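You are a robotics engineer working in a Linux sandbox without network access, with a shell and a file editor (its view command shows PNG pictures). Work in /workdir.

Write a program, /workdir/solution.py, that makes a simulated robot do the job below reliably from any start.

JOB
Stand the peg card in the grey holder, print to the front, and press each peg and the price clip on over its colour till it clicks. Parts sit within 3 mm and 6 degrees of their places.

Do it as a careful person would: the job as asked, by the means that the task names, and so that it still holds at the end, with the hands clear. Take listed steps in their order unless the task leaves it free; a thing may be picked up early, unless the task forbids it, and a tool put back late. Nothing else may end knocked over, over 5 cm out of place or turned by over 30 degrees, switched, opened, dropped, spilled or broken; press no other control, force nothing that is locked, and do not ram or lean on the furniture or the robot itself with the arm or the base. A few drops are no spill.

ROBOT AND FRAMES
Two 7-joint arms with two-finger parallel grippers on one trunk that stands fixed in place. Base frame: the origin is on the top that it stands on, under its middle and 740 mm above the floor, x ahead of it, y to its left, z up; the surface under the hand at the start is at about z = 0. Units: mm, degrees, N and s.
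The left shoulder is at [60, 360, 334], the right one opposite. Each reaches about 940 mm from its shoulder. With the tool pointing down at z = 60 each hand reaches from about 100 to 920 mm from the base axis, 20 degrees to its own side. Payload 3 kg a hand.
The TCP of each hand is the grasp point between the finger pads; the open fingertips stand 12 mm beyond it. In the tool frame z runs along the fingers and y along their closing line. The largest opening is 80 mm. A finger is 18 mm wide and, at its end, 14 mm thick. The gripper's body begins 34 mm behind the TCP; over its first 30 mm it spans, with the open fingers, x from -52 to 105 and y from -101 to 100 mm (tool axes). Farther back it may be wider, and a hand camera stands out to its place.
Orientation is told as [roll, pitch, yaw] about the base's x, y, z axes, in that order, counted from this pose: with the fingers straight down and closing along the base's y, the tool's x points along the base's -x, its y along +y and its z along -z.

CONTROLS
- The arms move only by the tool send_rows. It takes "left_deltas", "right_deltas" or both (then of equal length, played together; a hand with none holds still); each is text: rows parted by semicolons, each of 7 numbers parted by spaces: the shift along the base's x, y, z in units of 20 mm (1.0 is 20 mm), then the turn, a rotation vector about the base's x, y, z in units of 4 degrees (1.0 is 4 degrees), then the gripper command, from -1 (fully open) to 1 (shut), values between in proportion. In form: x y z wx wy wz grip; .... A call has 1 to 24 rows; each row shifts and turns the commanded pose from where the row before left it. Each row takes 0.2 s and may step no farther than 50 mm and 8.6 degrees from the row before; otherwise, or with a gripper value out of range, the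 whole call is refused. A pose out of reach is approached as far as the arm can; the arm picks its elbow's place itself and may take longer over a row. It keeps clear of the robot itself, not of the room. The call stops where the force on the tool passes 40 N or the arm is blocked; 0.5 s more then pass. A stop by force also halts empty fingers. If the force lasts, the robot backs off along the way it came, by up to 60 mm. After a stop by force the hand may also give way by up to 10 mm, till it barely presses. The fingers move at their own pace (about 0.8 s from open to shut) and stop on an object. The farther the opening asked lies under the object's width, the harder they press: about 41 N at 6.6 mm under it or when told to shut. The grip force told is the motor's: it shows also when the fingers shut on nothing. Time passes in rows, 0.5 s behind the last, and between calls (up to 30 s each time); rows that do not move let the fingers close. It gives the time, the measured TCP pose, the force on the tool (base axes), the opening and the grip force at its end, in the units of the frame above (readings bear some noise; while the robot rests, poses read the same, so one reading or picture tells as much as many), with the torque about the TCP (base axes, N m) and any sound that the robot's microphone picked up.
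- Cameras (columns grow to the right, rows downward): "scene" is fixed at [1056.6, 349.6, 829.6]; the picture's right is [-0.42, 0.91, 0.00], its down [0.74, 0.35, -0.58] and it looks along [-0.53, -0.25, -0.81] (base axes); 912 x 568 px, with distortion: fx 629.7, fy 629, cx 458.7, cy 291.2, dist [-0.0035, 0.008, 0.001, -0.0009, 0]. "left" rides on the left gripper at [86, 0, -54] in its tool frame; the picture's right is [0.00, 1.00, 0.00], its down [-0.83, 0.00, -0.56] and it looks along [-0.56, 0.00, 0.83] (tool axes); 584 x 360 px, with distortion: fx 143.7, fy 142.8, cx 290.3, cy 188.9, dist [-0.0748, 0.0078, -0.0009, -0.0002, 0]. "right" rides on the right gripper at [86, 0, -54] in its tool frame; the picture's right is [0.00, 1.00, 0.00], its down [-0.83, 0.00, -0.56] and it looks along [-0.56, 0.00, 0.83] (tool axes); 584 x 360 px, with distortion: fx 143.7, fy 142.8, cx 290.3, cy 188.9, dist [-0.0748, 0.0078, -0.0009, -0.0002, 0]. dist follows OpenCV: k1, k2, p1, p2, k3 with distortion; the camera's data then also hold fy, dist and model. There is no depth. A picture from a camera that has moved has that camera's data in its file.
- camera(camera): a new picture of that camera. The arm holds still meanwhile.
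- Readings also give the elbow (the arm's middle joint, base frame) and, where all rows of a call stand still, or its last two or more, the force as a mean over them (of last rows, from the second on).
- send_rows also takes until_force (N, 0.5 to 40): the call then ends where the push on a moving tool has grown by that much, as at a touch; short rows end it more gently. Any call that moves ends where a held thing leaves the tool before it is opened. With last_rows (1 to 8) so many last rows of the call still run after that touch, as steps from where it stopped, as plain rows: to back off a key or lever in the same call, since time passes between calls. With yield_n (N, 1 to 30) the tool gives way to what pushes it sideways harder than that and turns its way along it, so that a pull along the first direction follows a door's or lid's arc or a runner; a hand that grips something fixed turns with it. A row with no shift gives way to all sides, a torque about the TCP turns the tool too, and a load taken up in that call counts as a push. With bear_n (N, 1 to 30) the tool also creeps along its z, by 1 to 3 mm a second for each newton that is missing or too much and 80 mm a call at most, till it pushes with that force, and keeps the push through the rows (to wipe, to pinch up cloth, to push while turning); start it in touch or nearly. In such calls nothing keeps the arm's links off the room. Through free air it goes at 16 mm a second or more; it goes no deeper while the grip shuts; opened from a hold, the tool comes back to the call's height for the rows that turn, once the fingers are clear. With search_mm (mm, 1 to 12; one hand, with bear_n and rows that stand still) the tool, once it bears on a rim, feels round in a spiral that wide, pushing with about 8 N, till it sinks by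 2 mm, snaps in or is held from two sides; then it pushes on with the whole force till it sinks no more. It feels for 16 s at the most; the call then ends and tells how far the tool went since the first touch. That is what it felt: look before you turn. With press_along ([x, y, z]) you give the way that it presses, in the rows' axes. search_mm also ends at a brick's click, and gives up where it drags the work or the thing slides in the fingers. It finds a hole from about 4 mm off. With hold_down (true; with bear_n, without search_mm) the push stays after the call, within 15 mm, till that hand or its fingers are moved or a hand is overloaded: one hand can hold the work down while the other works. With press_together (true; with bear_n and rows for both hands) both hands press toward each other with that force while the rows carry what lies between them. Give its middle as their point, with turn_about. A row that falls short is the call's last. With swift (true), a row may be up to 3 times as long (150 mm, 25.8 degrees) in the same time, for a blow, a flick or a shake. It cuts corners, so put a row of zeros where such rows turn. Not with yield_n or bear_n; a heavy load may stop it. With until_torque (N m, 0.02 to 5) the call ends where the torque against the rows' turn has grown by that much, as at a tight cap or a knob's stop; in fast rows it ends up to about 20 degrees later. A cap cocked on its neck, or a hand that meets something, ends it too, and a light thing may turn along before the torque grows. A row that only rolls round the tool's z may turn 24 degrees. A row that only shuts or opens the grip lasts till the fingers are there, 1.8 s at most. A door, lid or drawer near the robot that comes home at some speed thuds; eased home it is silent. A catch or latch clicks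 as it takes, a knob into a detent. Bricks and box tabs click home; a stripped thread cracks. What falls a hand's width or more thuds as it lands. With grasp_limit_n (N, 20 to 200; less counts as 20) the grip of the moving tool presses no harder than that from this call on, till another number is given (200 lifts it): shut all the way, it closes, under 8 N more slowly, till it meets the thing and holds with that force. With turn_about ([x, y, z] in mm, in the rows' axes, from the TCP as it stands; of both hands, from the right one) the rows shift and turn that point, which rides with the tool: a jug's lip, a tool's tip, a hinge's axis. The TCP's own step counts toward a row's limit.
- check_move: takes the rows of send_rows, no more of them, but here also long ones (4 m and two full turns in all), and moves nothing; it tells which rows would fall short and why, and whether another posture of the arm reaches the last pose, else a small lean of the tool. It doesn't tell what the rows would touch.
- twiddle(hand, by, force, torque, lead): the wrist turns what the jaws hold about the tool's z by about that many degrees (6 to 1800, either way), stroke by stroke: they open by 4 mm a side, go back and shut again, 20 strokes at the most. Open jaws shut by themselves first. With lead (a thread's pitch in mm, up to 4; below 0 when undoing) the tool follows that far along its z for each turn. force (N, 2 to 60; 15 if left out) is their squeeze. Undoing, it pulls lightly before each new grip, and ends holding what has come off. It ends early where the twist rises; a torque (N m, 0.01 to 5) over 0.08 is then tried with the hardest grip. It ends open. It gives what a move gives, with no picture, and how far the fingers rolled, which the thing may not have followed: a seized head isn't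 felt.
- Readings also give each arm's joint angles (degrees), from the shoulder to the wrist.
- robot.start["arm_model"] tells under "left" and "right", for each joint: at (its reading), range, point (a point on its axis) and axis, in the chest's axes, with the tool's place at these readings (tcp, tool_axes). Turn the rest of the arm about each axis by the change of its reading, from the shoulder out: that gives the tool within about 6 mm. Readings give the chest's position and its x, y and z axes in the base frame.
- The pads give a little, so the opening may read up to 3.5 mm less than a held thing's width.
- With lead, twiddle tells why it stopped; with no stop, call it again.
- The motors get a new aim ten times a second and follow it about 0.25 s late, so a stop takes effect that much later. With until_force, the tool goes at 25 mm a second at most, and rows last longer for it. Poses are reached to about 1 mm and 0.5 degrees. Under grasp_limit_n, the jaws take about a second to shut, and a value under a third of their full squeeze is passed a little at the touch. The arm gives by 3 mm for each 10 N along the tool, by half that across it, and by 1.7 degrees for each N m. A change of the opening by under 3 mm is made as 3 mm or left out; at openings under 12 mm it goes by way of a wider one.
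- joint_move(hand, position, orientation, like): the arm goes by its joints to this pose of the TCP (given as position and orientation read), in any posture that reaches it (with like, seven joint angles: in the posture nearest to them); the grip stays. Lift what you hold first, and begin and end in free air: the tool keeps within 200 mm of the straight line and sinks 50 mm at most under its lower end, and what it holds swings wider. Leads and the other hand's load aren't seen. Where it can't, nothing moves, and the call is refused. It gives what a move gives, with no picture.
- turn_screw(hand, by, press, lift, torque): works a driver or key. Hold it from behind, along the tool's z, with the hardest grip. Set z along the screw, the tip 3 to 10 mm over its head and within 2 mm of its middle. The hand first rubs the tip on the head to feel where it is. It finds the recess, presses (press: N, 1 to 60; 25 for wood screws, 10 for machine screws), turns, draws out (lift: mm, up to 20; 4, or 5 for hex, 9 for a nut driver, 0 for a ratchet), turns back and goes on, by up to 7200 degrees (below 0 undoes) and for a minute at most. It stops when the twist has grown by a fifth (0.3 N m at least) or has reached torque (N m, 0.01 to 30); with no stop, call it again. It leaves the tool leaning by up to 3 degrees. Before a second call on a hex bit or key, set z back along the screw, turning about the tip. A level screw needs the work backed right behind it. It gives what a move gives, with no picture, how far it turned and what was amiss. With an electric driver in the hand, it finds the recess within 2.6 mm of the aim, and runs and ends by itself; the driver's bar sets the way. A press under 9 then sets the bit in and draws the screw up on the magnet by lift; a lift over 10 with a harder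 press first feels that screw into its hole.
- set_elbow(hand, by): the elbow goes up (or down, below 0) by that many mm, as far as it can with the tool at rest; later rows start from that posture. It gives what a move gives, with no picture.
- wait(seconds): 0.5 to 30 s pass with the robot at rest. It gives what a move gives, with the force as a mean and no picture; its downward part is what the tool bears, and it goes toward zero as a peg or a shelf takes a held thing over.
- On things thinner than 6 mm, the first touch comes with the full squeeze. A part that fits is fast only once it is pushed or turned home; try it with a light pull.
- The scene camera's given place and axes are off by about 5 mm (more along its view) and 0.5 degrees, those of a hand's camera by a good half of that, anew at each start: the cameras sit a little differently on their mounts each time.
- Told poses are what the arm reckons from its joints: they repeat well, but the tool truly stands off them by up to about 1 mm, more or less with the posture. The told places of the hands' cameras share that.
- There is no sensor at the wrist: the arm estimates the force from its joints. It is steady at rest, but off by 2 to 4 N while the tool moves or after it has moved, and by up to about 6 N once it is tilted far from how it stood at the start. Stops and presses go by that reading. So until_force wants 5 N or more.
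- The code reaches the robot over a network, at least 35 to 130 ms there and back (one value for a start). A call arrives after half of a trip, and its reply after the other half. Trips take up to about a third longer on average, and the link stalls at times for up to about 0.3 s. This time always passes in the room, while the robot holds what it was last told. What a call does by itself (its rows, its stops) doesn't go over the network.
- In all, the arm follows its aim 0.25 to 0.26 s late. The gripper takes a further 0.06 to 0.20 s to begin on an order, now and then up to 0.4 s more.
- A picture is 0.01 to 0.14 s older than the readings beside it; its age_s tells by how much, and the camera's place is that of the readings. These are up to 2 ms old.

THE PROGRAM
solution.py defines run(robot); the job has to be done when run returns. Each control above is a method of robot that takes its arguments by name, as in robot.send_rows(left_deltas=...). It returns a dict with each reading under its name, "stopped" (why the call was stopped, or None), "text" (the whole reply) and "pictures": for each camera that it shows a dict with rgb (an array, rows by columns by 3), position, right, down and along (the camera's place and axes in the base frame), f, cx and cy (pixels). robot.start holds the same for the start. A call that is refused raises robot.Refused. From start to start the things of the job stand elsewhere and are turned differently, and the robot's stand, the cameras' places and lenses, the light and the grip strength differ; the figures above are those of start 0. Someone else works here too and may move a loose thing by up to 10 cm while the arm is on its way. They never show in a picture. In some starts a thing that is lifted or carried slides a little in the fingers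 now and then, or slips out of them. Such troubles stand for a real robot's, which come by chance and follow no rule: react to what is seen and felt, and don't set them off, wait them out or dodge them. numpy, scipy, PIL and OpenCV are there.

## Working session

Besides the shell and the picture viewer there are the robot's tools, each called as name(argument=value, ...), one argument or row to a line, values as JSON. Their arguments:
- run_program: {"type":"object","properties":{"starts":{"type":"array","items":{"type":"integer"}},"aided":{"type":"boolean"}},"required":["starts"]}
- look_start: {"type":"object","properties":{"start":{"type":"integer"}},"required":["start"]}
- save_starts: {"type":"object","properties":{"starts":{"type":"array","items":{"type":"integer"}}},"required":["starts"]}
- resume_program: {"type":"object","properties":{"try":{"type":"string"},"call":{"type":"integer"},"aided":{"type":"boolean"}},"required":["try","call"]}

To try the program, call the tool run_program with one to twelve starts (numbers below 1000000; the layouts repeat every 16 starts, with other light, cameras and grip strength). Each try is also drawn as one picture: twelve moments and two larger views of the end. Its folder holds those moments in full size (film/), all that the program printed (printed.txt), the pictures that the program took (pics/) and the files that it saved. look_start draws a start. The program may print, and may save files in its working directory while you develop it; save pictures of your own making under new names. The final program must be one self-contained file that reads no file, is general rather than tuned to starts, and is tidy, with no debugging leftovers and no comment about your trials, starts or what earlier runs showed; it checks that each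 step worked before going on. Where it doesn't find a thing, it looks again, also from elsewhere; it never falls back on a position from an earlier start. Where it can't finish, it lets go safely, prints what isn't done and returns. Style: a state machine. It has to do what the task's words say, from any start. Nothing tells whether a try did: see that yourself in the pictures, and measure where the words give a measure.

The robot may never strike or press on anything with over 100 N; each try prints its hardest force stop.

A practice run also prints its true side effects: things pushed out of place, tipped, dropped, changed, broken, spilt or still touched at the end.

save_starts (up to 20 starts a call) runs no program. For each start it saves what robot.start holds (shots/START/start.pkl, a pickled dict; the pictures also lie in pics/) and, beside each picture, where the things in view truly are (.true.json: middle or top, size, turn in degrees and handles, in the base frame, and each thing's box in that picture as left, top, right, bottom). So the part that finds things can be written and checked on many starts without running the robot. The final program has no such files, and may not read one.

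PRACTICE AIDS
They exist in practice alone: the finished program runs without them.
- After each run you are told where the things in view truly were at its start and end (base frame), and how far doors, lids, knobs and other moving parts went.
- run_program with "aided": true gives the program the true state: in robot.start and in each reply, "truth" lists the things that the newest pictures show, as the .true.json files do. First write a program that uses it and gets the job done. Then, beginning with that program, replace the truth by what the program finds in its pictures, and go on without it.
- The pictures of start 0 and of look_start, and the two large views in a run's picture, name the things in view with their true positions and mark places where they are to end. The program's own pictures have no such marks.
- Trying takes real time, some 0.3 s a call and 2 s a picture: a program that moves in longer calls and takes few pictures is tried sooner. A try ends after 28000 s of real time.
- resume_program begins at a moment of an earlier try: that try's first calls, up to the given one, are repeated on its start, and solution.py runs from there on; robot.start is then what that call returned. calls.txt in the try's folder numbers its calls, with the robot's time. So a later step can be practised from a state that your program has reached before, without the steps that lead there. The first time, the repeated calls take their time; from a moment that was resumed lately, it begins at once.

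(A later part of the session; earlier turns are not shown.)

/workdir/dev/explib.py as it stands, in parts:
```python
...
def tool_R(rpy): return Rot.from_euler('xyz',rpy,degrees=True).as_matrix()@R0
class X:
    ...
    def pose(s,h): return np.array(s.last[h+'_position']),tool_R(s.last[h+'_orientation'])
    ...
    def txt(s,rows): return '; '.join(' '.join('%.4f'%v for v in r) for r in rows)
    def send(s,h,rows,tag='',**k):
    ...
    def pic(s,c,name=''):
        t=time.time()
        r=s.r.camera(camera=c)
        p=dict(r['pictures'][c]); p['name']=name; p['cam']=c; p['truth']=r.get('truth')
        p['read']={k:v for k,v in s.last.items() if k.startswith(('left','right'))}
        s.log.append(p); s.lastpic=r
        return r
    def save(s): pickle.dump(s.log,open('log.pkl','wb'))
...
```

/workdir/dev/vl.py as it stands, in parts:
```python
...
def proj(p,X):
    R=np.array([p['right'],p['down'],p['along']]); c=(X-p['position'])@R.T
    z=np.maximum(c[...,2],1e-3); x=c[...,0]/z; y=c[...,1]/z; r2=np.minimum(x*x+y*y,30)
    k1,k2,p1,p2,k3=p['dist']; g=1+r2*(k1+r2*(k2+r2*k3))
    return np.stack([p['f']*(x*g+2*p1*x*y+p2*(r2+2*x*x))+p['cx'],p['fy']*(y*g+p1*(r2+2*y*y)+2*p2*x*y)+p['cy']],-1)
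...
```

```bash
cd /workdir; cat > dev/e4.py <<'E'
SH={'left':np.array([60,360.]),'right':np.array([60,-360.])}; SD={'left':1,'right':-1}
def polar(h,p):
    d=np.array(p[:2])-SH[h]; return np.degrees(np.arctan2(d[1],d[0])),np.hypot(*d)
def unw(h,az,yaw):
    c=az-SD[h]*45; return c+(yaw-c+180)%360-180
def path(h,a,b,n=None):
    qa=np.array([*polar(h,a),a[2],0,a[4]]); qb=np.array([*polar(h,b),b[2],0,b[4]])
    qa[3]=unw(h,qa[0],a[3]); qb[3]=unw(h,qb[0],b[3]); d=qb-qa
    if n is None: n=int(max(1,np.ceil(np.linalg.norm([np.radians(d[0])*max(qa[1],qb[1]),d[1],d[2]])/47),np.ceil(np.hypot(d[3],d[4])/8)))
    out=[]
    for k in range(1,n+1):
        q=qa+d*k/n; out.append((np.r_[SH[h]+q[1]*np.array([np.cos(np.radians(q[0])),np.sin(np.radians(q[0]))]),q[2]],tool_R([0,q[4],q[3]])))
    return out
def rows(x,h,ps):
    p,R=x.pose(h); out=[]
    for q,S in ps:
        out.append(list((q-p)/20)+list(Rot.from_matrix(S@R.T).as_rotvec(degrees=True)/4)+[x.grip[h]]); p,R=q,S
    return out
def cur(x,h): o=x.last[h+'_orientation']; return [*x.last[h+'_position'],o[2],o[1]]
def mv(x,h,b): return x.send(h,rows(x,h,path(h,cur(x,h),b)))
def run(robot):
    x=X(robot); x.quiet=True
    h=max(SD,key=lambda k:abs(robot.start[k+'_position'][1])); o=[k for k in SD if k!=h][0]; s=SD[h]
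    c=cur(x,o); mv(x,o,[c[0],c[1],420,0,0]); mv(x,o,[420,-s*340,450,0,0])
    for b in [[330,s*150,310,0,0],[400,s*130,310,-s*70,0],[620,s*150,310,-s*110,0],[700,s*130,310,-s*180,0]]:
        mv(x,h,b); r=x.pic(h)
    x.pic('scene')
    T={}
    for p in x.log:
        for t in p['truth']: T[(t['name'],tuple(t['centre']))]=t
    pegs=sorted([t for t in T.values() if t['name'].endswith(' peg')],key=lambda t:polar(h,t['centre'])[1])
    clip=[t for t in T.values() if t['name']=='price clip']
    def test(k,t,leans):
        for flip in(0,180):
            res=[]
            for ln in leans:
                yaw=(t['yaw']+90)%180-90+flip; z=t['foot_top_z'][1]-8
                a=[*t['centre'][:2],210,yaw,ln]; b=[*t['centre'][:2],z,yaw,ln]
                r=robot.check_move(**{k+'_deltas':x.txt(rows(x,k,path(k,cur(x,k),a,8)+path(k,a,b,2)))})
                tx=r['text']; res.append('%d:'%ln+('OK' if 'every row' in tx else tx.split('short: ')[1].replace(' (1 is at the shoulder)','').split('degrees')[0]))
            print(k[0],t['name'][:5],t['centre'][:2],'r%d'%polar(k,t['centre'])[1],'yaw',yaw,' | '.join(res))
    mv(x,h,[500,s*80,310,0,0])
    for t in pegs[:6]:
        if 200<polar(h,t['centre'])[1]<330: test(h,t,(0,))
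    for t in [pegs[-1]]+clip:
        if polar(h,t['centre'])[1]>760: test(h,t,(0,18))
    mv(x,h,[380,s*720,400,s*45,0]); mv(x,o,[500,s*60,450,0,0]); mv(x,o,[500,s*60,310,0,0]); x.pic(o); mv(x,o,[500,s*100,310,s*90,0]); x.pic(o); mv(x,o,[500,s*100,310,s*180,0]); x.pic(o)
    for t in pegs[:2]: test(o,t,(0,))
    x.pic('scene'); x.save()
E
cat dev/explib.py dev/e4.py > solution.py
```

```text
(no output)
```

run_program(
  starts=[0,1,2,4],
  aided=true,
)

```text
start 0: the program ran to its end; ended at 36 s after 35 calls; force stops 0; side effects: none; picture: runs/005_start0/film.png
truly, at the start (base frame, mm): peg card middle [466.0, -31.0, 65.0], turned 173.0 degrees; red peg middle [685.0, 178.0, 46.0], turned -168.0 degrees; yellow peg middle [861.0, 215.0, 46.0], turned -168.0 degrees; green peg middle [203.0, 229.0, 46.0], turned 172.0 degrees; blue peg middle [274.0, 219.0, 46.0], turned 172.0 degrees; red peg middle [167.0, 234.0, 46.0], turned 172.0 degrees; yellow peg middle [756.0, 193.0, 46.0], turned -168.0 degrees; green peg middle [826.0, 208.0, 46.0], turned -168.0 degrees; blue peg middle [310.0, 214.0, 46.0], turned 172.0 degrees; red peg middle [239.0, 224.0, 46.0], turned 172.0 degrees; yellow peg middle [791.0, 200.0, 46.0], turned -168.0 degrees; green peg middle [132.0, 239.0, 46.0], turned 172.0 degrees; blue peg middle [720.0, 185.0, 46.0], turned -168.0 degrees; price clip middle [312.0, 114.0, 38.0], turned -174.0 degrees; leaflet middle [474.0, -225.0, 133.0], turned 169.0 degrees; card rest middle [466.0, -31.0, 14.0], turned 173.0 degrees
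truly, at the end (base frame, mm): peg card middle [466.0, -31.0, 65.0], turned 173.0 degrees; red peg middle [685.0, 178.0, 46.0], turned -168.0 degrees; yellow peg middle [861.0, 215.0, 46.0], turned -168.0 degrees; green peg middle [203.0, 229.0, 46.0], turned 172.0 degrees; blue peg middle [274.0, 219.0, 46.0], turned 172.0 degrees; red peg middle [167.0, 234.0, 46.0], turned 172.0 degrees; yellow peg middle [756.0, 193.0, 46.0], turned -168.0 degrees; green peg middle [826.0, 208.0, 46.0], turned -168.0 degrees; blue peg middle [310.0, 214.0, 46.0], turned 172.0 degrees; red peg middle [239.0, 224.0, 46.0], turned 172.0 degrees; yellow peg middle [791.0, 200.0, 46.0], turned -168.0 degrees; green peg middle [132.0, 239.0, 46.0], turned 172.0 degrees; blue peg middle [720.0, 185.0, 46.0], turned -168.0 degrees; price clip middle [312.0, 114.0, 38.0], turned -174.0 degrees; card rest middle [466.0, -31.0, 14.0], turned 173.0 degrees; clip rail middle [312.0, 114.0, 15.0], turned -174.0 degrees
l red p [239.0, 224.0] r224 yaw -8.0 0:row 8, 9, 10 (row 8: joint 2, 4 at its end; short by 13.0 mm and 0.0 
l red p [239.0, 224.0] r224 yaw 172.0 0:row 8, 9, 10 (row 8: joint 2, 4 at its end; short by 14.0 mm and 8.0 
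l blue  [274.0, 219.0] r256 yaw -8.0 0:OK
l blue  [274.0, 219.0] r256 yaw 172.0 0:row 10 (row 10: joint 2, 4 at its end; short by 71.0 mm and 0.0 
l blue  [310.0, 214.0] r289 yaw -8.0 0:OK
l blue  [310.0, 214.0] r289 yaw 172.0 0:OK
l yello [861.0, 215.0] r814 yaw 12.0 0:row 8, 9, 10 (row 8: the arm is stretched; short by 18.0 mm and 0.0  | 18:row 7, 8, 9, 10 (row 7: the arm is stretched; short by 40.0 mm and 2.0 
l yello [861.0, 215.0] r814 yaw 192.0 0:row 8, 9, 10 (row 8: the arm is stretched; short by 16.0 mm and 6.0  | 18:OK
r green [132.0, 239.0] r603 yaw -8.0 0:row 8, 9, 10 (row 8: the arm would meet the other arm; short by 41.0 mm and 19.0 
r green [132.0, 239.0] r603 yaw 172.0 0:row 8, 9, 10 (row 8: the arm would meet the other arm; short by 39.0 mm and 1.0 
r red p [167.0, 234.0] r603 yaw -8.0 0:row 8, 9, 10 (row 8: the arm would meet the other arm; short by 15.0 mm and 8.0 
r red p [167.0, 234.0] r603 yaw 172.0 0:row 9 (row 9: the arm would meet the other arm; short by 67.0 mm and 0.0

start 1: the program ran to its end; ended at 35 s after 37 calls; force stops 0; side effects: none; picture: runs/005_start1/film.png
truly, at the start (base frame, mm): peg card middle [526.0, 59.0, 65.0], turned 5.0 degrees; red peg middle [288.0, -172.0, 46.0], turned 5.0 degrees; yellow peg middle [109.0, -187.0, 46.0], turned 5.0 degrees; green peg middle [732.0, -201.0, 46.0], turned -26.0 degrees; blue peg middle [667.0, -169.0, 46.0], turned -26.0 degrees; red peg middle [764.0, -217.0, 46.0], turned -26.0 degrees; yellow peg middle [216.0, -178.0, 46.0], turned 5.0 degrees; green peg middle [145.0, -184.0, 46.0], turned 5.0 degrees; blue peg middle [635.0, -153.0, 46.0], turned -26.0 degrees; red peg middle [700.0, -185.0, 46.0], turned -26.0 degrees; yellow peg middle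 [181.0, -181.0, 46.0], turned 5.0 degrees; green peg middle [796.0, -233.0, 46.0], turned -26.0 degrees; blue peg middle [252.0, -175.0, 46.0], turned 5.0 degrees; price clip middle [826.0, 39.0, 38.0], turned 4.0 degrees; leaflet middle [575.0, 236.0, 133.0], turned -7.0 degrees; card rest middle [526.0, 59.0, 14.0], turned 5.0 degrees
truly, at the end (base frame, mm): peg card middle [526.0, 59.0, 65.0], turned 5.0 degrees; red peg middle [288.0, -172.0, 46.0], turned 5.0 degrees; yellow peg middle [109.0, -187.0, 46.0], turned 5.0 degrees; green peg middle [732.0, -201.0, 46.0], turned -26.0 degrees; blue peg middle [667.0, -169.0, 46.0], turned -26.0 degrees; red peg middle [764.0, -217.0, 46.0], turned -26.0 degrees; yellow peg middle [216.0, -178.0, 46.0], turned 5.0 degrees; green peg middle [145.0, -184.0, 46.0], turned 5.0 degrees; blue peg middle [635.0, -153.0, 46.0], turned -26.0 degrees; red peg middle [700.0, -185.0, 46.0], turned -26.0 degrees; yellow peg middle [181.0, -181.0, 46.0], turned 5.0 degrees; green peg middle [796.0, -233.0, 46.0], turned -26.0 degrees; blue peg middle [252.0, -175.0, 46.0], turned 5.0 degrees; price clip middle [826.0, 39.0, 38.0], turned 4.0 degrees; card rest middle [526.0, 59.0, 14.0], turned 5.0 degrees; peg rail middle [716.0, -193.0, 15.0], turned -26.0 degrees
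r yello [181.0, -181.0] r216 yaw 5.0 0:row 8, 9, 10 (row 8: joint 2, 4 at its end; short by 23.0 mm and 0.0 
r yello [181.0, -181.0] r216 yaw 185.0 0:row 8, 9, 10 (row 8: joint 2, 4 at its end; short by 23.0 mm and 12.0 
r yello [216.0, -178.0] r239 yaw 5.0 0:row 9, 10 (row 9: joint 2, 4 at its end; short by 67.0 mm and 0.0 
r yello [216.0, -178.0] r239 yaw 185.0 0:row 9, 10 (row 9: joint 2, 4 at its end; short by 69.0 mm and 0.0 
r blue  [252.0, -175.0] r266 yaw 5.0 0:OK
r blue  [252.0, -175.0] r266 yaw 185.0 0:OK
r red p [288.0, -172.0] r295 yaw 5.0 0:OK
r red p [288.0, -172.0] r295 yaw 185.0 0:OK
r price [826.0, 39.0] r863 yaw 4.0 0:row 7, 8, 9, 10 (row 7: the arm is stretched; short by 22.0 mm and 0.0  | 18:row 6, 7, 8, 9, 10 (row 6: the arm is stretched; short by 26.0 mm and 1.0 
r price [826.0, 39.0] r863 yaw 184.0 0:row 7, 8, 9, 10 (row 7: the arm is stretched; short by 22.0 mm and 11.0  | 18:row 10 (row 10: the arm is stretched; short by 58.0 mm and 0.0 
l yello [109.0, -187.0] r549 yaw 5.0 0:row 7, 8, 9, 10 (row 7: the arm would meet the other arm; short by 47.0 mm and 21.0 
l yello [109.0, -187.0] r549 yaw 185.0 0:row 7, 8, 9, 10 (row 7: the arm would meet the other arm; short by 4.0 mm and 0.0 
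l green [145.0, -184.0] r550 yaw 5.0 0:OK
l green [145.0, -184.0] r550 yaw 185.0 0:row 8, 9 (row 8: the arm would meet the other arm; short by 13.0 mm and 0.0

start 2: the program ran to its end; ended at 34 s after 31 calls; force stops 0; side effects: none; picture: runs/005_start2/film.png
truly, at the start (base frame, mm): peg card middle [482.0, -21.0, 65.0], turned 0.0 degrees; red peg middle [339.0, -255.0, 46.0], turned 28.0 degrees; yellow peg middle [181.0, -341.0, 46.0], turned 28.0 degrees; green peg middle [618.0, -201.0, 46.0], turned 5.0 degrees; blue peg middle [547.0, -207.0, 46.0], turned 5.0 degrees; red peg middle [654.0, -197.0, 46.0], turned 5.0 degrees; yellow peg middle [276.0, -289.0, 46.0], turned 28.0 degrees; green peg middle [212.0, -324.0, 46.0], turned 28.0 degrees; blue peg middle [511.0, -211.0, 46.0], turned 5.0 degrees; red peg middle [582.0, -204.0, 46.0], turned 5.0 degrees; yellow peg middle [244.0, -307.0, 46.0], turned 28.0 degrees; green peg middle [690.0, -194.0, 46.0], turned 5.0 degrees; blue peg middle [307.0, -272.0, 46.0], turned 28.0 degrees; price clip middle [706.0, -105.0, 38.0], turned 26.0 degrees; clip rail middle [706.0, -105.0, 15.0], turned 26.0 degrees; leaflet middle [508.0, 187.0, 133.0], turned 10.0 degrees
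truly, at the end (base frame, mm): peg card middle [482.0, -21.0, 65.0], turned 0.0 degrees; red peg middle [339.0, -255.0, 46.0], turned 28.0 degrees; yellow peg middle [181.0, -341.0, 46.0], turned 28.0 degrees; green peg middle [618.0, -201.0, 46.0], turned 5.0 degrees; blue peg middle [547.0, -207.0, 46.0], turned 5.0 degrees; red peg middle [654.0, -197.0, 46.0], turned 5.0 degrees; yellow peg middle [276.0, -289.0, 46.0], turned 28.0 degrees; green peg middle [212.0, -324.0, 46.0], turned 28.0 degrees; blue peg middle [511.0, -211.0, 46.0], turned 5.0 degrees; red peg middle [582.0, -204.0, 46.0], turned 5.0 degrees; yellow peg middle [244.0, -307.0, 46.0], turned 28.0 degrees; green peg middle [690.0, -194.0, 46.0], turned 5.0 degrees; blue peg middle [307.0, -272.0, 46.0], turned 28.0 degrees; price clip middle [706.0, -105.0, 38.0], turned 26.0 degrees; card rest middle [482.0, -21.0, 14.0], turned 0.0 degrees; peg rail middle [600.0, -202.0, 15.0], turned 5.0 degrees
r yello [276.0, -289.0] r227 yaw 28.0 0:row 8, 9, 10 (row 8: the arm would meet the robot's body; short by 21.0 mm and 2.0 
r yello [276.0, -289.0] r227 yaw 208.0 0:row 8, 9, 10 (row 8: the arm would meet the robot's body; short by 19.0 mm and 13.0 
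r blue  [307.0, -272.0] r262 yaw 28.0 0:OK
r blue  [307.0, -272.0] r262 yaw 208.0 0:row 9, 10 (row 9: the arm would meet the robot's body; short by 46.0 mm and 0.0 
r red p [339.0, -255.0] r298 yaw 28.0 0:OK
r red p [339.0, -255.0] r298 yaw 208.0 0:OK
l yello [181.0, -341.0] r711 yaw 28.0 0:row 8, 9, 10 (row 8: the arm would meet the other arm; short by 54.0 mm and 25.0 
l yello [181.0, -341.0] r711 yaw 208.0 0:row 8, 9, 10 (row 8: the arm would meet the other arm; short by 27.0 mm and 2.0 
l green [212.0, -324.0] r700 yaw 28.0 0:row 8, 9, 10 (row 8: the arm would meet the other arm; short by 18.0 mm and 9.0 
l green [212.0, -324.0] r700 yaw 208.0 0:row 9, 10 (row 9: the arm would meet the other arm; short by 58.0 mm and 0.0

start 4: the program ran to its end; ended at 34 s after 41 calls; force stops 0; side effects: none; picture: runs/005_start4/film.png
truly, at the start (base frame, mm): peg card middle [569.0, 50.0, 65.0], turned 2.0 degrees; red peg middle [268.0, -222.0, 46.0], turned -37.0 degrees; yellow peg middle [126.0, -112.0, 46.0], turned -37.0 degrees; green peg middle [768.0, -185.0, 46.0], turned 29.0 degrees; blue peg middle [705.0, -219.0, 46.0], turned 29.0 degrees; red peg middle [800.0, -167.0, 46.0], turned 29.0 degrees; yellow peg middle [211.0, -178.0, 46.0], turned -37.0 degrees; green peg middle [154.0, -134.0, 46.0], turned -37.0 degrees; blue peg middle [673.0, -237.0, 46.0], turned 29.0 degrees; red peg middle [736.0, -202.0, 46.0], turned 29.0 degrees; yellow peg middle [183.0, -156.0, 46.0], turned -37.0 degrees; green peg middle [831.0, -150.0, 46.0], turned 29.0 degrees; blue peg middle [240.0, -200.0, 46.0], turned -37.0 degrees; price clip middle [732.0, -13.0, 38.0], turned -19.0 degrees; leaflet middle [583.0, 253.0, 133.0], turned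 -12.0 degrees; card rest middle [569.0, 50.0, 14.0], turned 2.0 degrees
truly, at the end (base frame, mm): peg card middle [569.0, 50.0, 65.0], turned 2.0 degrees; red peg middle [268.0, -222.0, 46.0], turned -37.0 degrees; yellow peg middle [126.0, -112.0, 46.0], turned -37.0 degrees; green peg middle [768.0, -185.0, 46.0], turned 29.0 degrees; blue peg middle [705.0, -219.0, 46.0], turned 29.0 degrees; red peg middle [800.0, -167.0, 46.0], turned 29.0 degrees; yellow peg middle [211.0, -178.0, 46.0], turned -37.0 degrees; green peg middle [154.0, -134.0, 46.0], turned -37.0 degrees; blue peg middle [673.0, -237.0, 46.0], turned 29.0 degrees; red peg middle [736.0, -202.0, 46.0], turned 29.0 degrees; yellow peg middle [183.0, -156.0, 46.0], turned -37.0 degrees; green peg middle [831.0, -150.0, 46.0], turned 29.0 degrees; blue peg middle [240.0, -200.0, 46.0], turned -37.0 degrees; price clip middle [732.0, -13.0, 38.0], turned -19.0 degrees; card rest middle [569.0, 50.0, 14.0], turned 2.0 degrees; clip rail middle [732.0, -13.0, 15.0], turned -19.0 degrees
r yello [211.0, -178.0] r236 yaw -37.0 0:row 9, 10 (row 9: joint 2, 4 at its end; short by 70.0 mm and 0.0 
r yello [211.0, -178.0] r236 yaw 143.0 0:row 8, 9, 10 (row 8: the arm would meet the robot's body; short by 12.0 mm and 6.0 
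r yello [183.0, -156.0] r238 yaw -37.0 0:row 9, 10 (row 9: joint 2, 4 at its end; short by 70.0 mm and 0.0 
r yello [183.0, -156.0] r238 yaw 143.0 0:row 9, 10 (row 9: joint 2, 4 at its end; short by 70.0 mm and 0.0 
r blue  [240.0, -200.0] r240 yaw -37.0 0:row 9, 10 (row 9: joint 2, 4 at its end; short by 58.0 mm and 0.0 
r blue  [240.0, -200.0] r240 yaw 143.0 0:row 9, 10 (row 9: joint 2, 4 at its end; short by 65.0 mm and 0.0 
r green [154.0, -134.0] r244 yaw -37.0 0:row 9, 10 (row 9: joint 2, 4 at its end; short by 54.0 mm and 0.0 
r green [154.0, -134.0] r244 yaw 143.0 0:row 9, 10 (row 9: joint 2, 4 at its end; short by 52.0 mm and 0.0 
r red p [268.0, -222.0] r249 yaw -37.0 0:row 9, 10 (row 9: joint 2, 4 at its end; short by 35.0 mm and 0.0 
r red p [268.0, -222.0] r249 yaw 143.0 0:row 9, 10 (row 9: joint 2, 4 at its end; short by 35.0 mm and 0.0 
r yello [126.0, -112.0] r256 yaw -37.0 0:row 10 (row 10: joint 2, 4 at its end; short by 58.0 mm and 0.0 
r yello [126.0, -112.0] r256 yaw 143.0 0:OK
r green [831.0, -150.0] r799 yaw 29.0 0:OK | 18:row 7, 8, 9, 10 (row 7: the arm is stretched; short by 29.0 mm and 3.0 
r green [831.0, -150.0] r799 yaw 209.0 0:OK | 18:OK
l yello [211.0, -178.0] r558 yaw -37.0 0:OK
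l yello [211.0, -178.0] r558 yaw 143.0 0:OK
l yello [183.0, -156.0] r530 yaw -37.0 0:OK
l yello [183.0, -156.0] r530 yaw 143.0 0:OK
```

```bash
cd /workdir; ls runs
```

```text
002_start3
003_start3
004_start3
005_start0
005_start1
005_start2
005_start4
```

```bash
cd /workdir; sed -n '1,/^def mv/p' dev/e4.py > dev/pol.py; cat > dev/e5.py <<'E'
import re
def run(robot):
    x=X(robot); x.quiet=True
    h=max(SD,key=lambda k:abs(robot.start[k+'_position'][1])); o=[k for k in SD if k!=h][0]; s=SD[h]
    c=cur(x,o); mv(x,o,[c[0],c[1],420,0,0]); mv(x,o,[420,-s*340,450,0,0])
    for b in [[330,s*150,310,0,0],[400,s*130,310,-s*70,0],[620,s*150,310,-s*110,0],[700,s*130,310,-s*180,0]]:
        mv(x,h,b); r=x.pic(h)
    x.pic('scene')
    T={}
    for p in x.log:
        for t in p['truth']: T[(t['name'],tuple(t['centre']))]=t
    pegs=sorted([t for t in T.values() if t['name'].endswith(' peg')],key=lambda t:polar(h,t['centre'])[1])
    out=open('probe.txt','w')
    def test(k,t,leans):
        p=np.array(t['centre'][:2]); g=p+[110,-s*50]
        for flip in(0,180):
            res=[]
            for ln in leans:
                yaw=(t['yaw']+90)%180-90+flip; z=t['foot_top_z'][1]-8
                ga=[*g,200,yaw,ln]; a=[*p,160,yaw,ln]; b=[*p,z,yaw,ln]
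                r=robot.check_move(**{k+'_deltas':x.txt(rows(x,k,path(k,cur(x,k),ga,18)+path(k,ga,a,3)+path(k,a,b,3)))})
                tx=r['text']; m=re.search(r'short: row (.*?) \(row \d+: (.*?); short by ([\d.]+)',tx)
                res.append('%d:'%ln+('OK' if 'every row' in tx else '%s %s %s'%(m[1].replace(' ',''),m[2][-9:],m[3])))
            print(k[0],t['name'][:5],t['centre'][:2],'r%d'%polar(h,t['centre'])[1],'yaw',yaw,' | '.join(res),file=out)
    az=polar(h,pegs[0]['centre'])[0]; pa=np.clip(az+s*180,-150,150)
    mv(x,h,[450,s*360,480,0,0])
    mv(x,h,[*(SH[h]+450*np.array([np.cos(np.radians(pa)),np.sin(np.radians(pa))])),480,pa,0]); print(az,pa,x.last[h+'_joint angles'],x.last[h+'_position'],file=out)
    mv(x,o,[500,s*60,450,0,0]); mv(x,o,[500,s*60,310,0,0]); x.pic(o); mv(x,o,[500,s*100,310,s*180,0]); x.pic(o); mv(x,o,[500,s*100,310,s*90,0]); x.pic(o)
    for t in pegs[:3]:
        if polar(h,t['centre'])[1]<300: test(o,t,(0,-12,12,-24,24))
    x.pic('scene'); x.save(); out.close()
E
cat dev/explib.py dev/pol.py dev/e5.py > solution.py
```

```text
(no output)
```

run_program(
  starts=[0,1,2,7,8,14],
  aided=true,
)

```text
start 0: the program ran to its end; ended at 38 s after 51 calls; force stops 0; side effects: none; picture: runs/006_start0/film.png
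truly, at the start (base frame, mm): peg card middle [466.0, -31.0, 65.0], turned 173.0 degrees; red peg middle [685.0, 178.0, 46.0], turned -168.0 degrees; yellow peg middle [861.0, 215.0, 46.0], turned -168.0 degrees; green peg middle [203.0, 229.0, 46.0], turned 172.0 degrees; blue peg middle [274.0, 219.0, 46.0], turned 172.0 degrees; red peg middle [167.0, 234.0, 46.0], turned 172.0 degrees; yellow peg middle [756.0, 193.0, 46.0], turned -168.0 degrees; green peg middle [826.0, 208.0, 46.0], turned -168.0 degrees; blue peg middle [310.0, 214.0, 46.0], turned 172.0 degrees; red peg middle [239.0, 224.0, 46.0], turned 172.0 degrees; yellow peg middle [791.0, 200.0, 46.0], turned -168.0 degrees; green peg middle [132.0, 239.0, 46.0], turned 172.0 degrees; blue peg middle [720.0, 185.0, 46.0], turned -168.0 degrees; price clip middle [312.0, 114.0, 38.0], turned -174.0 degrees; leaflet middle [474.0, -225.0, 133.0], turned 169.0 degrees; card rest middle [466.0, -31.0, 14.0], turned 173.0 degrees
truly, at the end (base frame, mm): peg card middle [466.0, -31.0, 65.0], turned 173.0 degrees; red peg middle [685.0, 178.0, 46.0], turned -168.0 degrees; yellow peg middle [861.0, 215.0, 46.0], turned -168.0 degrees; green peg middle [203.0, 229.0, 46.0], turned 172.0 degrees; blue peg middle [274.0, 219.0, 46.0], turned 172.0 degrees; red peg middle [167.0, 234.0, 46.0], turned 172.0 degrees; yellow peg middle [756.0, 193.0, 46.0], turned -168.0 degrees; green peg middle [826.0, 208.0, 46.0], turned -168.0 degrees; blue peg middle [310.0, 214.0, 46.0], turned 172.0 degrees; red peg middle [239.0, 224.0, 46.0], turned 172.0 degrees; yellow peg middle [791.0, 200.0, 46.0], turned -168.0 degrees; green peg middle [132.0, 239.0, 46.0], turned 172.0 degrees; blue peg middle [720.0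, 185.0, 46.0], turned -168.0 degrees; price clip middle [312.0, 114.0, 38.0], turned -174.0 degrees; card rest middle [466.0, -31.0, 14.0], turned 173.0 degrees; clip rail middle [312.0, 114.0, 15.0], turned -174.0 degrees

start 1: the program ran to its end; ended at 40 s after 51 calls; force stops 0; side effects: none; picture: runs/006_start1/film.png
truly, at the start (base frame, mm): peg card middle [526.0, 59.0, 65.0], turned 5.0 degrees; red peg middle [288.0, -172.0, 46.0], turned 5.0 degrees; yellow peg middle [109.0, -187.0, 46.0], turned 5.0 degrees; green peg middle [732.0, -201.0, 46.0], turned -26.0 degrees; blue peg middle [667.0, -169.0, 46.0], turned -26.0 degrees; red peg middle [764.0, -217.0, 46.0], turned -26.0 degrees; yellow peg middle [216.0, -178.0, 46.0], turned 5.0 degrees; green peg middle [145.0, -184.0, 46.0], turned 5.0 degrees; blue peg middle [635.0, -153.0, 46.0], turned -26.0 degrees; red peg middle [700.0, -185.0, 46.0], turned -26.0 degrees; yellow peg middle [181.0, -181.0, 46.0], turned 5.0 degrees; green peg middle [796.0, -233.0, 46.0], turned -26.0 degrees; blue peg middle [252.0, -175.0, 46.0], turned 5.0 degrees; price clip middle [826.0, 39.0, 38.0], turned 4.0 degrees; leaflet middle [575.0, 236.0, 133.0], turned -7.0 degrees; card rest middle [526.0, 59.0, 14.0], turned 5.0 degrees
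truly, at the end (base frame, mm): peg card middle [526.0, 59.0, 65.0], turned 5.0 degrees; red peg middle [288.0, -172.0, 46.0], turned 5.0 degrees; yellow peg middle [109.0, -187.0, 46.0], turned 5.0 degrees; green peg middle [732.0, -201.0, 46.0], turned -26.0 degrees; blue peg middle [667.0, -169.0, 46.0], turned -26.0 degrees; red peg middle [764.0, -217.0, 46.0], turned -26.0 degrees; yellow peg middle [216.0, -178.0, 46.0], turned 5.0 degrees; green peg middle [145.0, -184.0, 46.0], turned 5.0 degrees; blue peg middle [635.0, -153.0, 46.0], turned -26.0 degrees; red peg middle [700.0, -185.0, 46.0], turned -26.0 degrees; yellow peg middle [181.0, -181.0, 46.0], turned 5.0 degrees; green peg middle [796.0, -233.0, 46.0], turned -26.0 degrees; blue peg middle [252.0, -175.0, 46.0], turned 5.0 degrees; price clip middle [826.0, 39.0, 38.0], turned 4.0 degrees; card rest middle [526.0, 59.0, 14.0], turned 5.0 degrees; peg rail middle [716.0, -193.0, 15.0], turned -26.0 degrees

start 2: the program ran to its end; ended at 40 s after 52 calls; force stops 0; side effects: none; picture: runs/006_start2/film.png
truly, at the start (base frame, mm): peg card middle [482.0, -21.0, 65.0], turned 0.0 degrees; red peg middle [339.0, -255.0, 46.0], turned 28.0 degrees; yellow peg middle [181.0, -341.0, 46.0], turned 28.0 degrees; green peg middle [618.0, -201.0, 46.0], turned 5.0 degrees; blue peg middle [547.0, -207.0, 46.0], turned 5.0 degrees; red peg middle [654.0, -197.0, 46.0], turned 5.0 degrees; yellow peg middle [276.0, -289.0, 46.0], turned 28.0 degrees; green peg middle [212.0, -324.0, 46.0], turned 28.0 degrees; blue peg middle [511.0, -211.0, 46.0], turned 5.0 degrees; red peg middle [582.0, -204.0, 46.0], turned 5.0 degrees; yellow peg middle [244.0, -307.0,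 46.0], turned 28.0 degrees; green peg middle [690.0, -194.0, 46.0], turned 5.0 degrees; blue peg middle [307.0, -272.0, 46.0], turned 28.0 degrees; price clip middle [706.0, -105.0, 38.0], turned 26.0 degrees; clip rail middle [706.0, -105.0, 15.0], turned 26.0 degrees; leaflet middle [508.0, 187.0, 133.0], turned 10.0 degrees
truly, at the end (base frame, mm): peg card middle [482.0, -21.0, 65.0], turned 0.0 degrees; red peg middle [339.0, -255.0, 46.0], turned 28.0 degrees; yellow peg middle [181.0, -341.0, 46.0], turned 28.0 degrees; green peg middle [618.0, -201.0, 46.0], turned 5.0 degrees; blue peg middle [547.0, -207.0, 46.0], turned 5.0 degrees; red peg middle [654.0, -197.0, 46.0], turned 5.0 degrees; yellow peg middle [276.0, -289.0, 46.0], turned 28.0 degrees; green peg middle [212.0, -324.0, 46.0], turned 28.0 degrees; blue peg middle [511.0, -211.0, 46.0], turned 5.0 degrees; red peg middle [582.0, -204.0, 46.0], turned 5.0 degrees; yellow peg middle [244.0, -307.0, 46.0], turned 28.0 degrees; green peg middle [690.0, -194.0, 46.0], turned 5.0 degrees; blue peg middle [307.0, -272.0, 46.0], turned 28.0 degrees; price clip middle [706.0, -105.0, 38.0], turned 26.0 degrees; card rest middle [482.0, -21.0, 14.0], turned 0.0 degrees; peg rail middle [600.0, -202.0, 15.0], turned 5.0 degrees

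start 7: the program ran to its end; ended at 38 s after 51 calls; force stops 0; side effects: none; picture: runs/006_start7/film.png
truly, at the start (base frame, mm): peg card middle [587.0, 38.0, 65.0], turned 1.0 degrees; red peg middle [310.0, -135.0, 46.0], turned 22.0 degrees; green peg middle [690.0, -196.0, 46.0], turned 6.0 degrees; blue peg middle [618.0, -204.0, 46.0], turned 6.0 degrees; red peg middle [726.0, -192.0, 46.0], turned 6.0 degrees; yellow peg middle [243.0, -162.0, 46.0], turned 22.0 degrees; green peg middle [176.0, -189.0, 46.0], turned 22.0 degrees; blue peg middle [582.0, -208.0, 46.0], turned 6.0 degrees; red peg middle [654.0, -200.0, 46.0], turned 6.0 degrees; yellow peg middle [210.0, -176.0, 46.0], turned 22.0 degrees; green peg middle [761.0, -188.0, 46.0], turned 6.0 degrees; blue peg middle [276.0, -149.0, 46.0], turned 22.0 degrees; price clip middle [755.0, -95.0, 38.0], turned -7.0 degrees; leaflet middle [508.0, 210.0, 133.0], turned -8.0 degrees; card rest middle [587.0, 38.0, 14.0], turned 1.0 degrees; peg rail middle [672.0, -198.0, 15.0], turned 6.0 degrees
truly, at the end (base frame, mm): peg card middle [587.0, 38.0, 65.0], turned 1.0 degrees; red peg middle [310.0, -135.0, 46.0], turned 22.0 degrees; yellow peg middle [143.0, -203.0, 46.0], turned 22.0 degrees; green peg middle [690.0, -196.0, 46.0], turned 6.0 degrees; blue peg middle [618.0, -204.0, 46.0], turned 6.0 degrees; red peg middle [726.0, -192.0, 46.0], turned 6.0 degrees; yellow peg middle [243.0, -162.0, 46.0], turned 22.0 degrees; green peg middle [176.0, -189.0, 46.0], turned 22.0 degrees; blue peg middle [582.0, -208.0, 46.0], turned 6.0 degrees; red peg middle [654.0, -200.0, 46.0], turned 6.0 degrees; yellow peg middle [210.0, -176.0, 46.0], turned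 22.0 degrees; green peg middle [761.0, -188.0, 46.0], turned 6.0 degrees; blue peg middle [276.0, -149.0, 46.0], turned 22.0 degrees; price clip middle [755.0, -95.0, 38.0], turned -7.0 degrees; card rest middle [587.0, 38.0, 14.0], turned 1.0 degrees; peg rail middle [672.0, -198.0, 15.0], turned 6.0 degrees

start 8: the program ran to its end; ended at 39 s after 51 calls; force stops 0; side effects: none; picture: runs/006_start8/film.png
truly, at the start (base frame, mm): peg card middle [578.0, 8.0, 65.0], turned -1.0 degrees; red peg middle [331.0, -298.0, 46.0], turned -32.0 degrees; yellow peg middle [178.0, -203.0, 46.0], turned -32.0 degrees; green peg middle [675.0, -194.0, 46.0], turned -7.0 degrees; blue peg middle [603.0, -186.0, 46.0], turned -7.0 degrees; red peg middle [710.0, -198.0, 46.0], turned -7.0 degrees; yellow peg middle [270.0, -260.0, 46.0], turned -32.0 degrees; green peg middle [209.0, -222.0, 46.0], turned -32.0 degrees; blue peg middle [567.0, -181.0, 46.0], turned -7.0 degrees; red peg middle [639.0, -190.0, 46.0], turned -7.0 degrees; yellow peg middle [240.0, -241.0, 46.0], turned -32.0 degrees; green peg middle [746.0, -202.0, 46.0], turned -7.0 degrees; blue peg middle [301.0, -279.0, 46.0], turned -32.0 degrees; price clip middle [788.0, 6.0, 38.0], turned -28.0 degrees; leaflet middle [391.0, 170.0, 133.0], turned -5.0 degrees; card rest middle [578.0, 8.0, 14.0], turned -1.0 degrees
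truly, at the end (base frame, mm): peg card middle [578.0, 8.0, 65.0], turned -1.0 degrees; red peg middle [331.0, -298.0, 46.0], turned -32.0 degrees; yellow peg middle [178.0, -203.0, 46.0], turned -32.0 degrees; green peg middle [675.0, -194.0, 46.0], turned -7.0 degrees; blue peg middle [603.0, -186.0, 46.0], turned -7.0 degrees; red peg middle [710.0, -198.0, 46.0], turned -7.0 degrees; yellow peg middle [270.0, -260.0, 46.0], turned -32.0 degrees; green peg middle [209.0, -222.0, 46.0], turned -32.0 degrees; blue peg middle [567.0, -181.0, 46.0], turned -7.0 degrees; red peg middle [639.0, -190.0, 46.0], turned -7.0 degrees; yellow peg middle [240.0, -241.0, 46.0], turned -32.0 degrees; green peg middle [746.0, -202.0, 46.0], turned -7.0 degrees; blue peg middle [301.0, -279.0, 46.0], turned -32.0 degrees; price clip middle [788.0, 6.0, 38.0], turned -28.0 degrees; card rest middle [578.0, 8.0, 14.0], turned -1.0 degrees; peg rail middle [657.0, -192.0, 15.0], turned -7.0 degrees

start 14: the program ran to its end; ended at 39 s after 52 calls; force stops 0; side effects: none; picture: runs/006_start14/film.png
truly, at the start (base frame, mm): peg card middle [600.0, -18.0, 65.0], turned -176.0 degrees; red peg middle [619.0, 160.0, 46.0], turned -151.0 degrees; yellow peg middle [777.0, 246.0, 46.0], turned -151.0 degrees; green peg middle [240.0, 236.0, 46.0], turned 142.0 degrees; blue peg middle [297.0, 192.0, 46.0], turned 142.0 degrees; red peg middle [211.0, 258.0, 46.0], turned 142.0 degrees; yellow peg middle [682.0, 194.0, 46.0], turned -151.0 degrees; green peg middle [746.0, 229.0, 46.0], turned -151.0 degrees; blue peg middle [325.0, 170.0, 46.0], turned 142.0 degrees; red peg middle [268.0, 214.0, 46.0], turned 142.0 degrees; yellow peg middle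 [714.0, 212.0, 46.0], turned -151.0 degrees; green peg middle [183.0, 280.0, 46.0], turned 142.0 degrees; blue peg middle [651.0, 177.0, 46.0], turned -151.0 degrees; price clip middle [229.0, 78.0, 38.0], turned 171.0 degrees; card rest middle [600.0, -18.0, 14.0], turned -176.0 degrees; leaflet middle [373.0, -209.0, 133.0], turned 173.0 degrees
truly, at the end (base frame, mm): peg card middle [600.0, -18.0, 65.0], turned -176.0 degrees; red peg middle [619.0, 160.0, 46.0], turned -151.0 degrees; yellow peg middle [777.0, 246.0, 46.0], turned -151.0 degrees; green peg middle [240.0, 236.0, 46.0], turned 142.0 degrees; blue peg middle [297.0, 192.0, 46.0], turned 142.0 degrees; red peg middle [211.0, 258.0, 46.0], turned 142.0 degrees; yellow peg middle [682.0, 194.0, 46.0], turned -151.0 degrees; green peg middle [746.0, 229.0, 46.0], turned -151.0 degrees; blue peg middle [325.0, 170.0, 46.0], turned 142.0 degrees; red peg middle [268.0, 214.0, 46.0], turned 142.0 degrees; yellow peg middle [714.0, 212.0, 46.0], turned -151.0 degrees; green peg middle [183.0, 280.0, 46.0], turned 142.0 degrees; blue peg middle [651.0, 177.0, 46.0], turned -151.0 degrees; price clip middle [229.0, 78.0, 38.0], turned 171.0 degrees; card rest middle [600.0, -18.0, 14.0], turned -176.0 degrees; peg rail middle [698.0, 203.0, 15.0], turned -151.0 degrees
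```

```bash
cd /workdir; tail -n 20 runs/006*/probe.txt
```

```text
==> runs/006_start0/probe.txt <==
-59.245605920441385 120.75439407955861 [-58.1, -33.4, -47.5, 116.6, -24.0, 87.7, 21.2] [-168.6, 746.9, 480.8]
r green [132.0, 239.0] r140 yaw -8.0 0:20,21 other arm 27.0 | -12:19,20,21,22,23,24 other arm 13.0 | 12:21 other arm 38.0 | -24:19,20,21,22,23,24 other arm 39.0 | 24:21 other arm 21.0
r green [132.0, 239.0] r140 yaw 172.0 0:20,21 other arm 40.0 | -12:20,21 other arm 7.0 | 12:19,20,21 other arm 25.0 | -24:21,22,23,24 other arm 8.0 | 24:19,20,21,22,23,24 other arm 42.0
r red p [167.0, 234.0] r165 yaw -8.0 0:21 other arm 39.0 | -12:20,21,22,23,24 other arm 28.0 | 12:OK | -24:19,20,21,22,23,24 other arm 17.0 | 24:OK
r red p [167.0, 234.0] r165 yaw 172.0 0:21 other arm 39.0 | -12:21 other arm 4.0 | 12:20,21,22,23,24 other arm 28.0 | -24:OK | 24:19,20,21,22,23,24 other arm 16.0
r green [203.0, 229.0] r193 yaw -8.0 0:21 other arm 5.0 | -12:21,22,23,24 other arm 41.0 | 12:OK | -24:20,21,22,23,24 other arm 36.0 | 24:OK
r green [203.0, 229.0] r193 yaw 172.0 0:21 other arm 4.0 | -12:OK | 12:21,22,23,24 other arm 41.0 | -24:OK | 24:20,21,22,23,24 other arm 34.0

==> runs/006_start1/probe.txt <==
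74.18591581611005 -105.81408418388995 [-50.7, -29.4, -43.0, 117.0, -19.8, 85.6, 17.5] [-61.6, -793.9, 480.4]
l yello [109.0, -187.0] r179 yaw 5.0 0:21 other arm 32.0 | -12:20,21 other arm 19.0 | 12:23,24 ot's body 16.0 | -24:20,21 other arm 32.0 | 24:23,24 ot's body 16.0
l yello [109.0, -187.0] r179 yaw 185.0 0:20,21 other arm 25.0 | -12:21 other arm 43.0 | 12:20,21 other arm 38.0 | -24:23,24 ot's body 15.0 | 24:20,21 other arm 37.0
l green [145.0, -184.0] r195 yaw 5.0 0:OK | -12:21 other arm 9.0 | 12:OK | -24:23,24 ot's body 22.0 | 24:OK
l green [145.0, -184.0] r195 yaw 185.0 0:21 other arm 25.0 | -12:OK | 12:21 other arm 42.0 | -24:OK | 24:21 other arm 34.0
l yello [181.0, -181.0] r216 yaw 5.0 0:OK | -12:OK | 12:OK | -24:21 other arm 13.0 | 24:OK
l yello [181.0, -181.0] r216 yaw 185.0 0:OK | -12:OK | 12:OK | -24:OK | 24:21 other arm 13.0

==> runs/006_start14/probe.txt <==
-33.04023777806922 146.9597622219308 [-79.9, -36.1, -49.8, 116.4, -26.9, 89.2, 23.3] [-316.8, 605.0, 479.9]
r green [183.0, 280.0] r146 yaw -38.0 0:20,21,22,23,24 other arm 9.0 | -12:19,20,21,22,23,24 other arm 8.0 | 12:21,23,24 other arm 11.0 | -24:18,19,20,21,22,23,24 other arm 6.0 | 24:OK
r green [183.0, 280.0] r146 yaw 142.0 0:20,21 other arm 8.0 | -12:21 other arm 9.0 | 12:19,20,21,22,23,24 other arm 5.0 | -24:OK | 24:18,19,20,21,22,23,24 other arm 5.0
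r red p [211.0, 258.0] r182 yaw -38.0 0:21,24 other arm 13.0 | -12:20,21,22,23,24 other arm 15.0 | 12:24 ot's body 13.0 | -24:19,20,21,22,23,24 other arm 17.0 | 24:OK
r red p [211.0, 258.0] r182 yaw 142.0 0:21 other arm 11.0 | -12:OK | 12:20,21,22,23,24 other arm 12.0 | -24:OK | 24:19,20,21,22,23,24 other arm 15.0
r green [240.0, 236.0] r218 yaw -38.0 0:OK | -12:21,22,23,24 other arm 20.0 | 12:OK | -24:20,21,22,23,24 other arm 25.0 | 24:OK
r green [240.0, 236.0] r218 yaw 142.0 0:OK | -12:OK | 12:21,22,23,24 other arm 17.0 | -24:OK | 24:20,21,22,23,24 other arm 23.0

==> runs/006_start2/probe.txt <==
8.923988443631401 -150.0 [-80.8, -37.7, -50.9, 116.2, -28.0, 90.0, 25.2] [-328.7, -585.2, 480.1]
l yello [181.0, -341.0] r122 yaw 28.0 0:19,20,21,23,24 other arm 10.0 | -12:18,19,20,21,23,24 other arm 16.0 | 12:20,21 other arm 11.0 | -24:17,18,19,20,21,22,23,24 other arm 11.0 | 24:20,21 other arm 38.0
l yello [181.0, -341.0] r122 yaw 208.0 0:19,20,21 other arm 9.0 | -12:20,21 other arm 21.0 | 12:19,20,21,23,24 other arm 41.0 | -24:21,24 other arm 11.0 | 24:17,18,19,20,21,22,23,24 other arm 9.0
l green [212.0, -324.0] r156 yaw 28.0 0:20,21,22,23,24 other arm 11.0 | -12:19,20,21,22,23,24 other arm 32.0 | 12:21,24 other arm 11.0 | -24:18,19,20,21,23,24 other arm 11.0 | 24:OK
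l green [212.0, -324.0] r156 yaw 208.0 0:21,23 other arm 43.0 | -12:21 other arm 11.0 | 12:19,20,21 other arm 11.0 | -24:OK | 24:18,19,20,21,22,23,24 other arm 5.0
l yello [244.0, -307.0] r191 yaw 28.0 0:21,24 other arm 20.0 | -12:20,21,22,23,24 other arm 20.0 | 12:OK | -24:19,20,21 other arm 32.0 | 24:OK
l yello [244.0, -307.0] r191 yaw 208.0 0:21 other arm 21.0 | -12:OK | 12:20,21 other arm 16.0 | -24:OK | 24:19,20,21,22,23,24 other arm 9.0

==> runs/006_start7/probe.txt <==
62.13627450357599 -117.86372549642401 [-55.4, -33.2, -47.2, 116.7, -23.9, 87.5, 21.4] [-148.7, -758.6, 480.4]
l yello [143.0, -203.0] r177 yaw 22.0 0:21 other arm 23.0 | -12:20,21,22,23,24 other arm 19.0 | 12:OK | -24:19,20,21,22,23,24 other arm 15.0 | 24:OK
l yello [143.0, -203.0] r177 yaw 202.0 0:21 other arm 25.0 | -12:OK | 12:20,21,22,23,24 other arm 17.0 | -24:OK | 24:19,20,21,22,23,24 other arm 14.0
l green [176.0, -189.0] r206 yaw 22.0 0:OK | -12:21,22,23,24 other arm 25.0 | 12:OK | -24:20,21,22,23,24 other arm 27.0 | 24:OK
l green [176.0, -189.0] r206 yaw 202.0 0:OK | -12:OK | 12:21,22,23,24 other arm 24.0 | -24:OK | 24:20,21,22,23,24 other arm 25.0
l yello [210.0, -176.0] r237 yaw 22.0 0:OK | -12:OK | 12:OK | -24:21,22,23,24 other arm 36.0 | 24:OK
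l yello [210.0, -176.0] r237 yaw 202.0 0:OK | -12:OK | 12:OK | -24:OK | 24:21,22,23,24 other arm 36.0

==> runs/006_start8/probe.txt <==
53.07175636667336 -126.92824363332664 [-69.5, -30.6, -44.7, 116.9, -20.7, 86.3, 18.3] [-210.4, -719.2, 479.6]
l yello [178.0, -203.0] r196 yaw -32.0 0:23,24 ot's body 16.0 | -12:23,24 ot's body 18.0 | 12:23,24 ot's body 13.0 | -24:23,24 ot's body 23.0 | 24:23,24 ot's body 13.0
l yello [178.0, -203.0] r196 yaw 148.0 0:23,24 ot's body 16.0 | -12:23,24 ot's body 15.0 | 12:23,24 ot's body 19.0 | -24:23,24 ot's body 13.0 | 24:23,24 ot's body 23.0
l green [209.0, -222.0] r203 yaw -32.0 0:23,24 ot's body 4.0 | -12:23,24 ot's body 13.0 | 12:OK | -24:23,24 ot's body 21.0 | 24:OK
l green [209.0, -222.0] r203 yaw 148.0 0:23,24 ot's body 5.0 | -12:OK | 12:23,24 ot's body 13.0 | -24:OK | 24:23,24 ot's body 21.0
l yello [240.0, -241.0] r215 yaw -32.0 0:OK | -12:OK | 12:OK | -24:OK | 24:OK
l yello [240.0, -241.0] r215 yaw 148.0 0:OK | -12:OK | 12:OK | -24:OK | 24:OK
```

```bash
cd /workdir/dev; cat > t.py <<'E'
from vl import *
rows=[]
for f in ['006_start0','006_start2','005_start4','006_start14']:
    L=pickle.load(open(f'../runs/{f}/log.pkl','rb'))
    rows.append(np.hstack([L[i]['rgb'][:320,:,::-1] for i in (0,1,2)]))
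cv2.imwrite('c1.png',np.vstack(rows))
import glob
for f in sorted(glob.glob('../runs/006*'))+['../runs/005_start4']:
    L=pickle.load(open(f+'/log.pkl','rb'))
    for cam in('left','right'):
        S={}
        for p in L:
            if p['cam']!=cam: continue
            hsv=cv2.cvtColor(p['rgb'].astype(np.float32)/255,cv2.COLOR_RGB2HSV)
            for t in p['truth']:
                if t['name'].endswith(' peg') or t['name']=='price clip':
                    u,v=proj(p,np.array(t['centre'][:2]+[t['foot_top_z'][1]-3])).round().astype(int)
                    if 0<u<584 and 0<v<230: S.setdefault(t['name'][:3],[]).append(hsv[v,u])
            S.setdefault('tab',[]).append(np.median(hsv[40:200,200:400].reshape(-1,3),0))
            S.setdefault('body',[]).append(np.median(hsv[320:,200:400].reshape(-1,3),0))
        print(f[-7:],cam[0],' '.join('%s %3d %.2f %.2f|'%(k,*np.median(v,0)) for k,v in sorted(S.items())))
E
python3 t.py
```

```text
_start0 l blu 214 0.73 0.63| body 101 0.04 0.63| gre 125 0.60 0.45| pri  28 0.83 0.88| red   7 0.78 0.65| tab 120 0.15 0.59| yel  47 0.88 0.84|
_start0 r blu 213 0.63 0.47| body  59 0.11 0.55| gre 120 0.74 0.29| pri  24 0.69 0.84| red   6 0.77 0.53| tab  92 0.18 0.54| yel  46 0.83 0.69|
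_start1 l blu 214 0.48 0.56| body  59 0.15 0.59| gre 100 0.51 0.48| pri  29 0.88 0.80| red  16 0.76 0.59| tab  85 0.24 0.56| yel  46 0.89 0.61|
_start1 r blu 208 0.68 0.44| body  46 0.21 0.60| gre 110 0.58 0.45| pri  28 0.91 0.82| red   9 0.85 0.65| tab  74 0.28 0.50| yel  44 0.83 0.72|
start14 l blu 212 0.51 0.53| body  51 0.18 0.62| gre 111 0.50 0.54| pri  30 0.76 0.78| red   9 0.74 0.72| tab  81 0.25 0.57| yel  44 0.79 0.90|
start14 r blu 214 0.46 0.50| body  56 0.16 0.61| gre  75 0.54 0.45| pri  32 0.76 0.61| red  13 0.74 0.62| tab  84 0.23 0.54| yel  45 0.71 0.84|
_start2 l blu 215 0.66 0.62| body  87 0.07 0.56| gre 126 0.43 0.59| pri  26 0.69 0.80| red   6 0.63 0.71| tab 108 0.17 0.52| yel  49 0.70 0.71|
_start2 r blu 213 0.45 0.52| body  52 0.11 0.55| gre 100 0.48 0.50| pri  28 0.87 0.75| red  10 0.75 0.62| tab  89 0.20 0.55| yel  46 0.61 0.76|
_start7 l blu 214 0.59 0.59| body 100 0.04 0.53| gre 132 0.50 0.52| pri  26 0.71 0.75| red   4 0.65 0.63| tab 127 0.15 0.50| yel  47 0.84 0.69|
_start7 r blu 214 0.80 0.63| body 188 0.19 0.68| gre 143 0.66 0.49| pri  33 0.80 0.72| red   4 0.75 0.54| tab 163 0.28 0.54| yel  56 0.72 0.63|
_start8 l blu 213 0.50 0.59| body  53 0.15 0.61| gre 118 0.45 0.58| pri  28 0.86 0.83| red   8 0.69 0.76| tab  84 0.22 0.53| yel  45 0.85 0.76|
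_start8 r blu 215 0.56 0.50| body  49 0.12 0.60| gre 113 0.52 0.50| pri  27 0.87 0.78| red   9 0.81 0.65| tab  90 0.20 0.55| yel  45 0.77 0.80|
_start4 l blu 212 0.82 0.40| body  65 0.07 0.47| gre 125 0.77 0.31| pri  27 0.82 0.61| red   8 0.83 0.50| tab 102 0.17 0.47| yel  47 0.94 0.55|
_start4 r blu 214 0.70 0.51| body  54 0.08 0.55| gre 124 0.47 0.46| pri  29 0.84 0.72| red   6 0.76 0.62| tab  98 0.17 0.48| yel  44 0.84 0.75|
```

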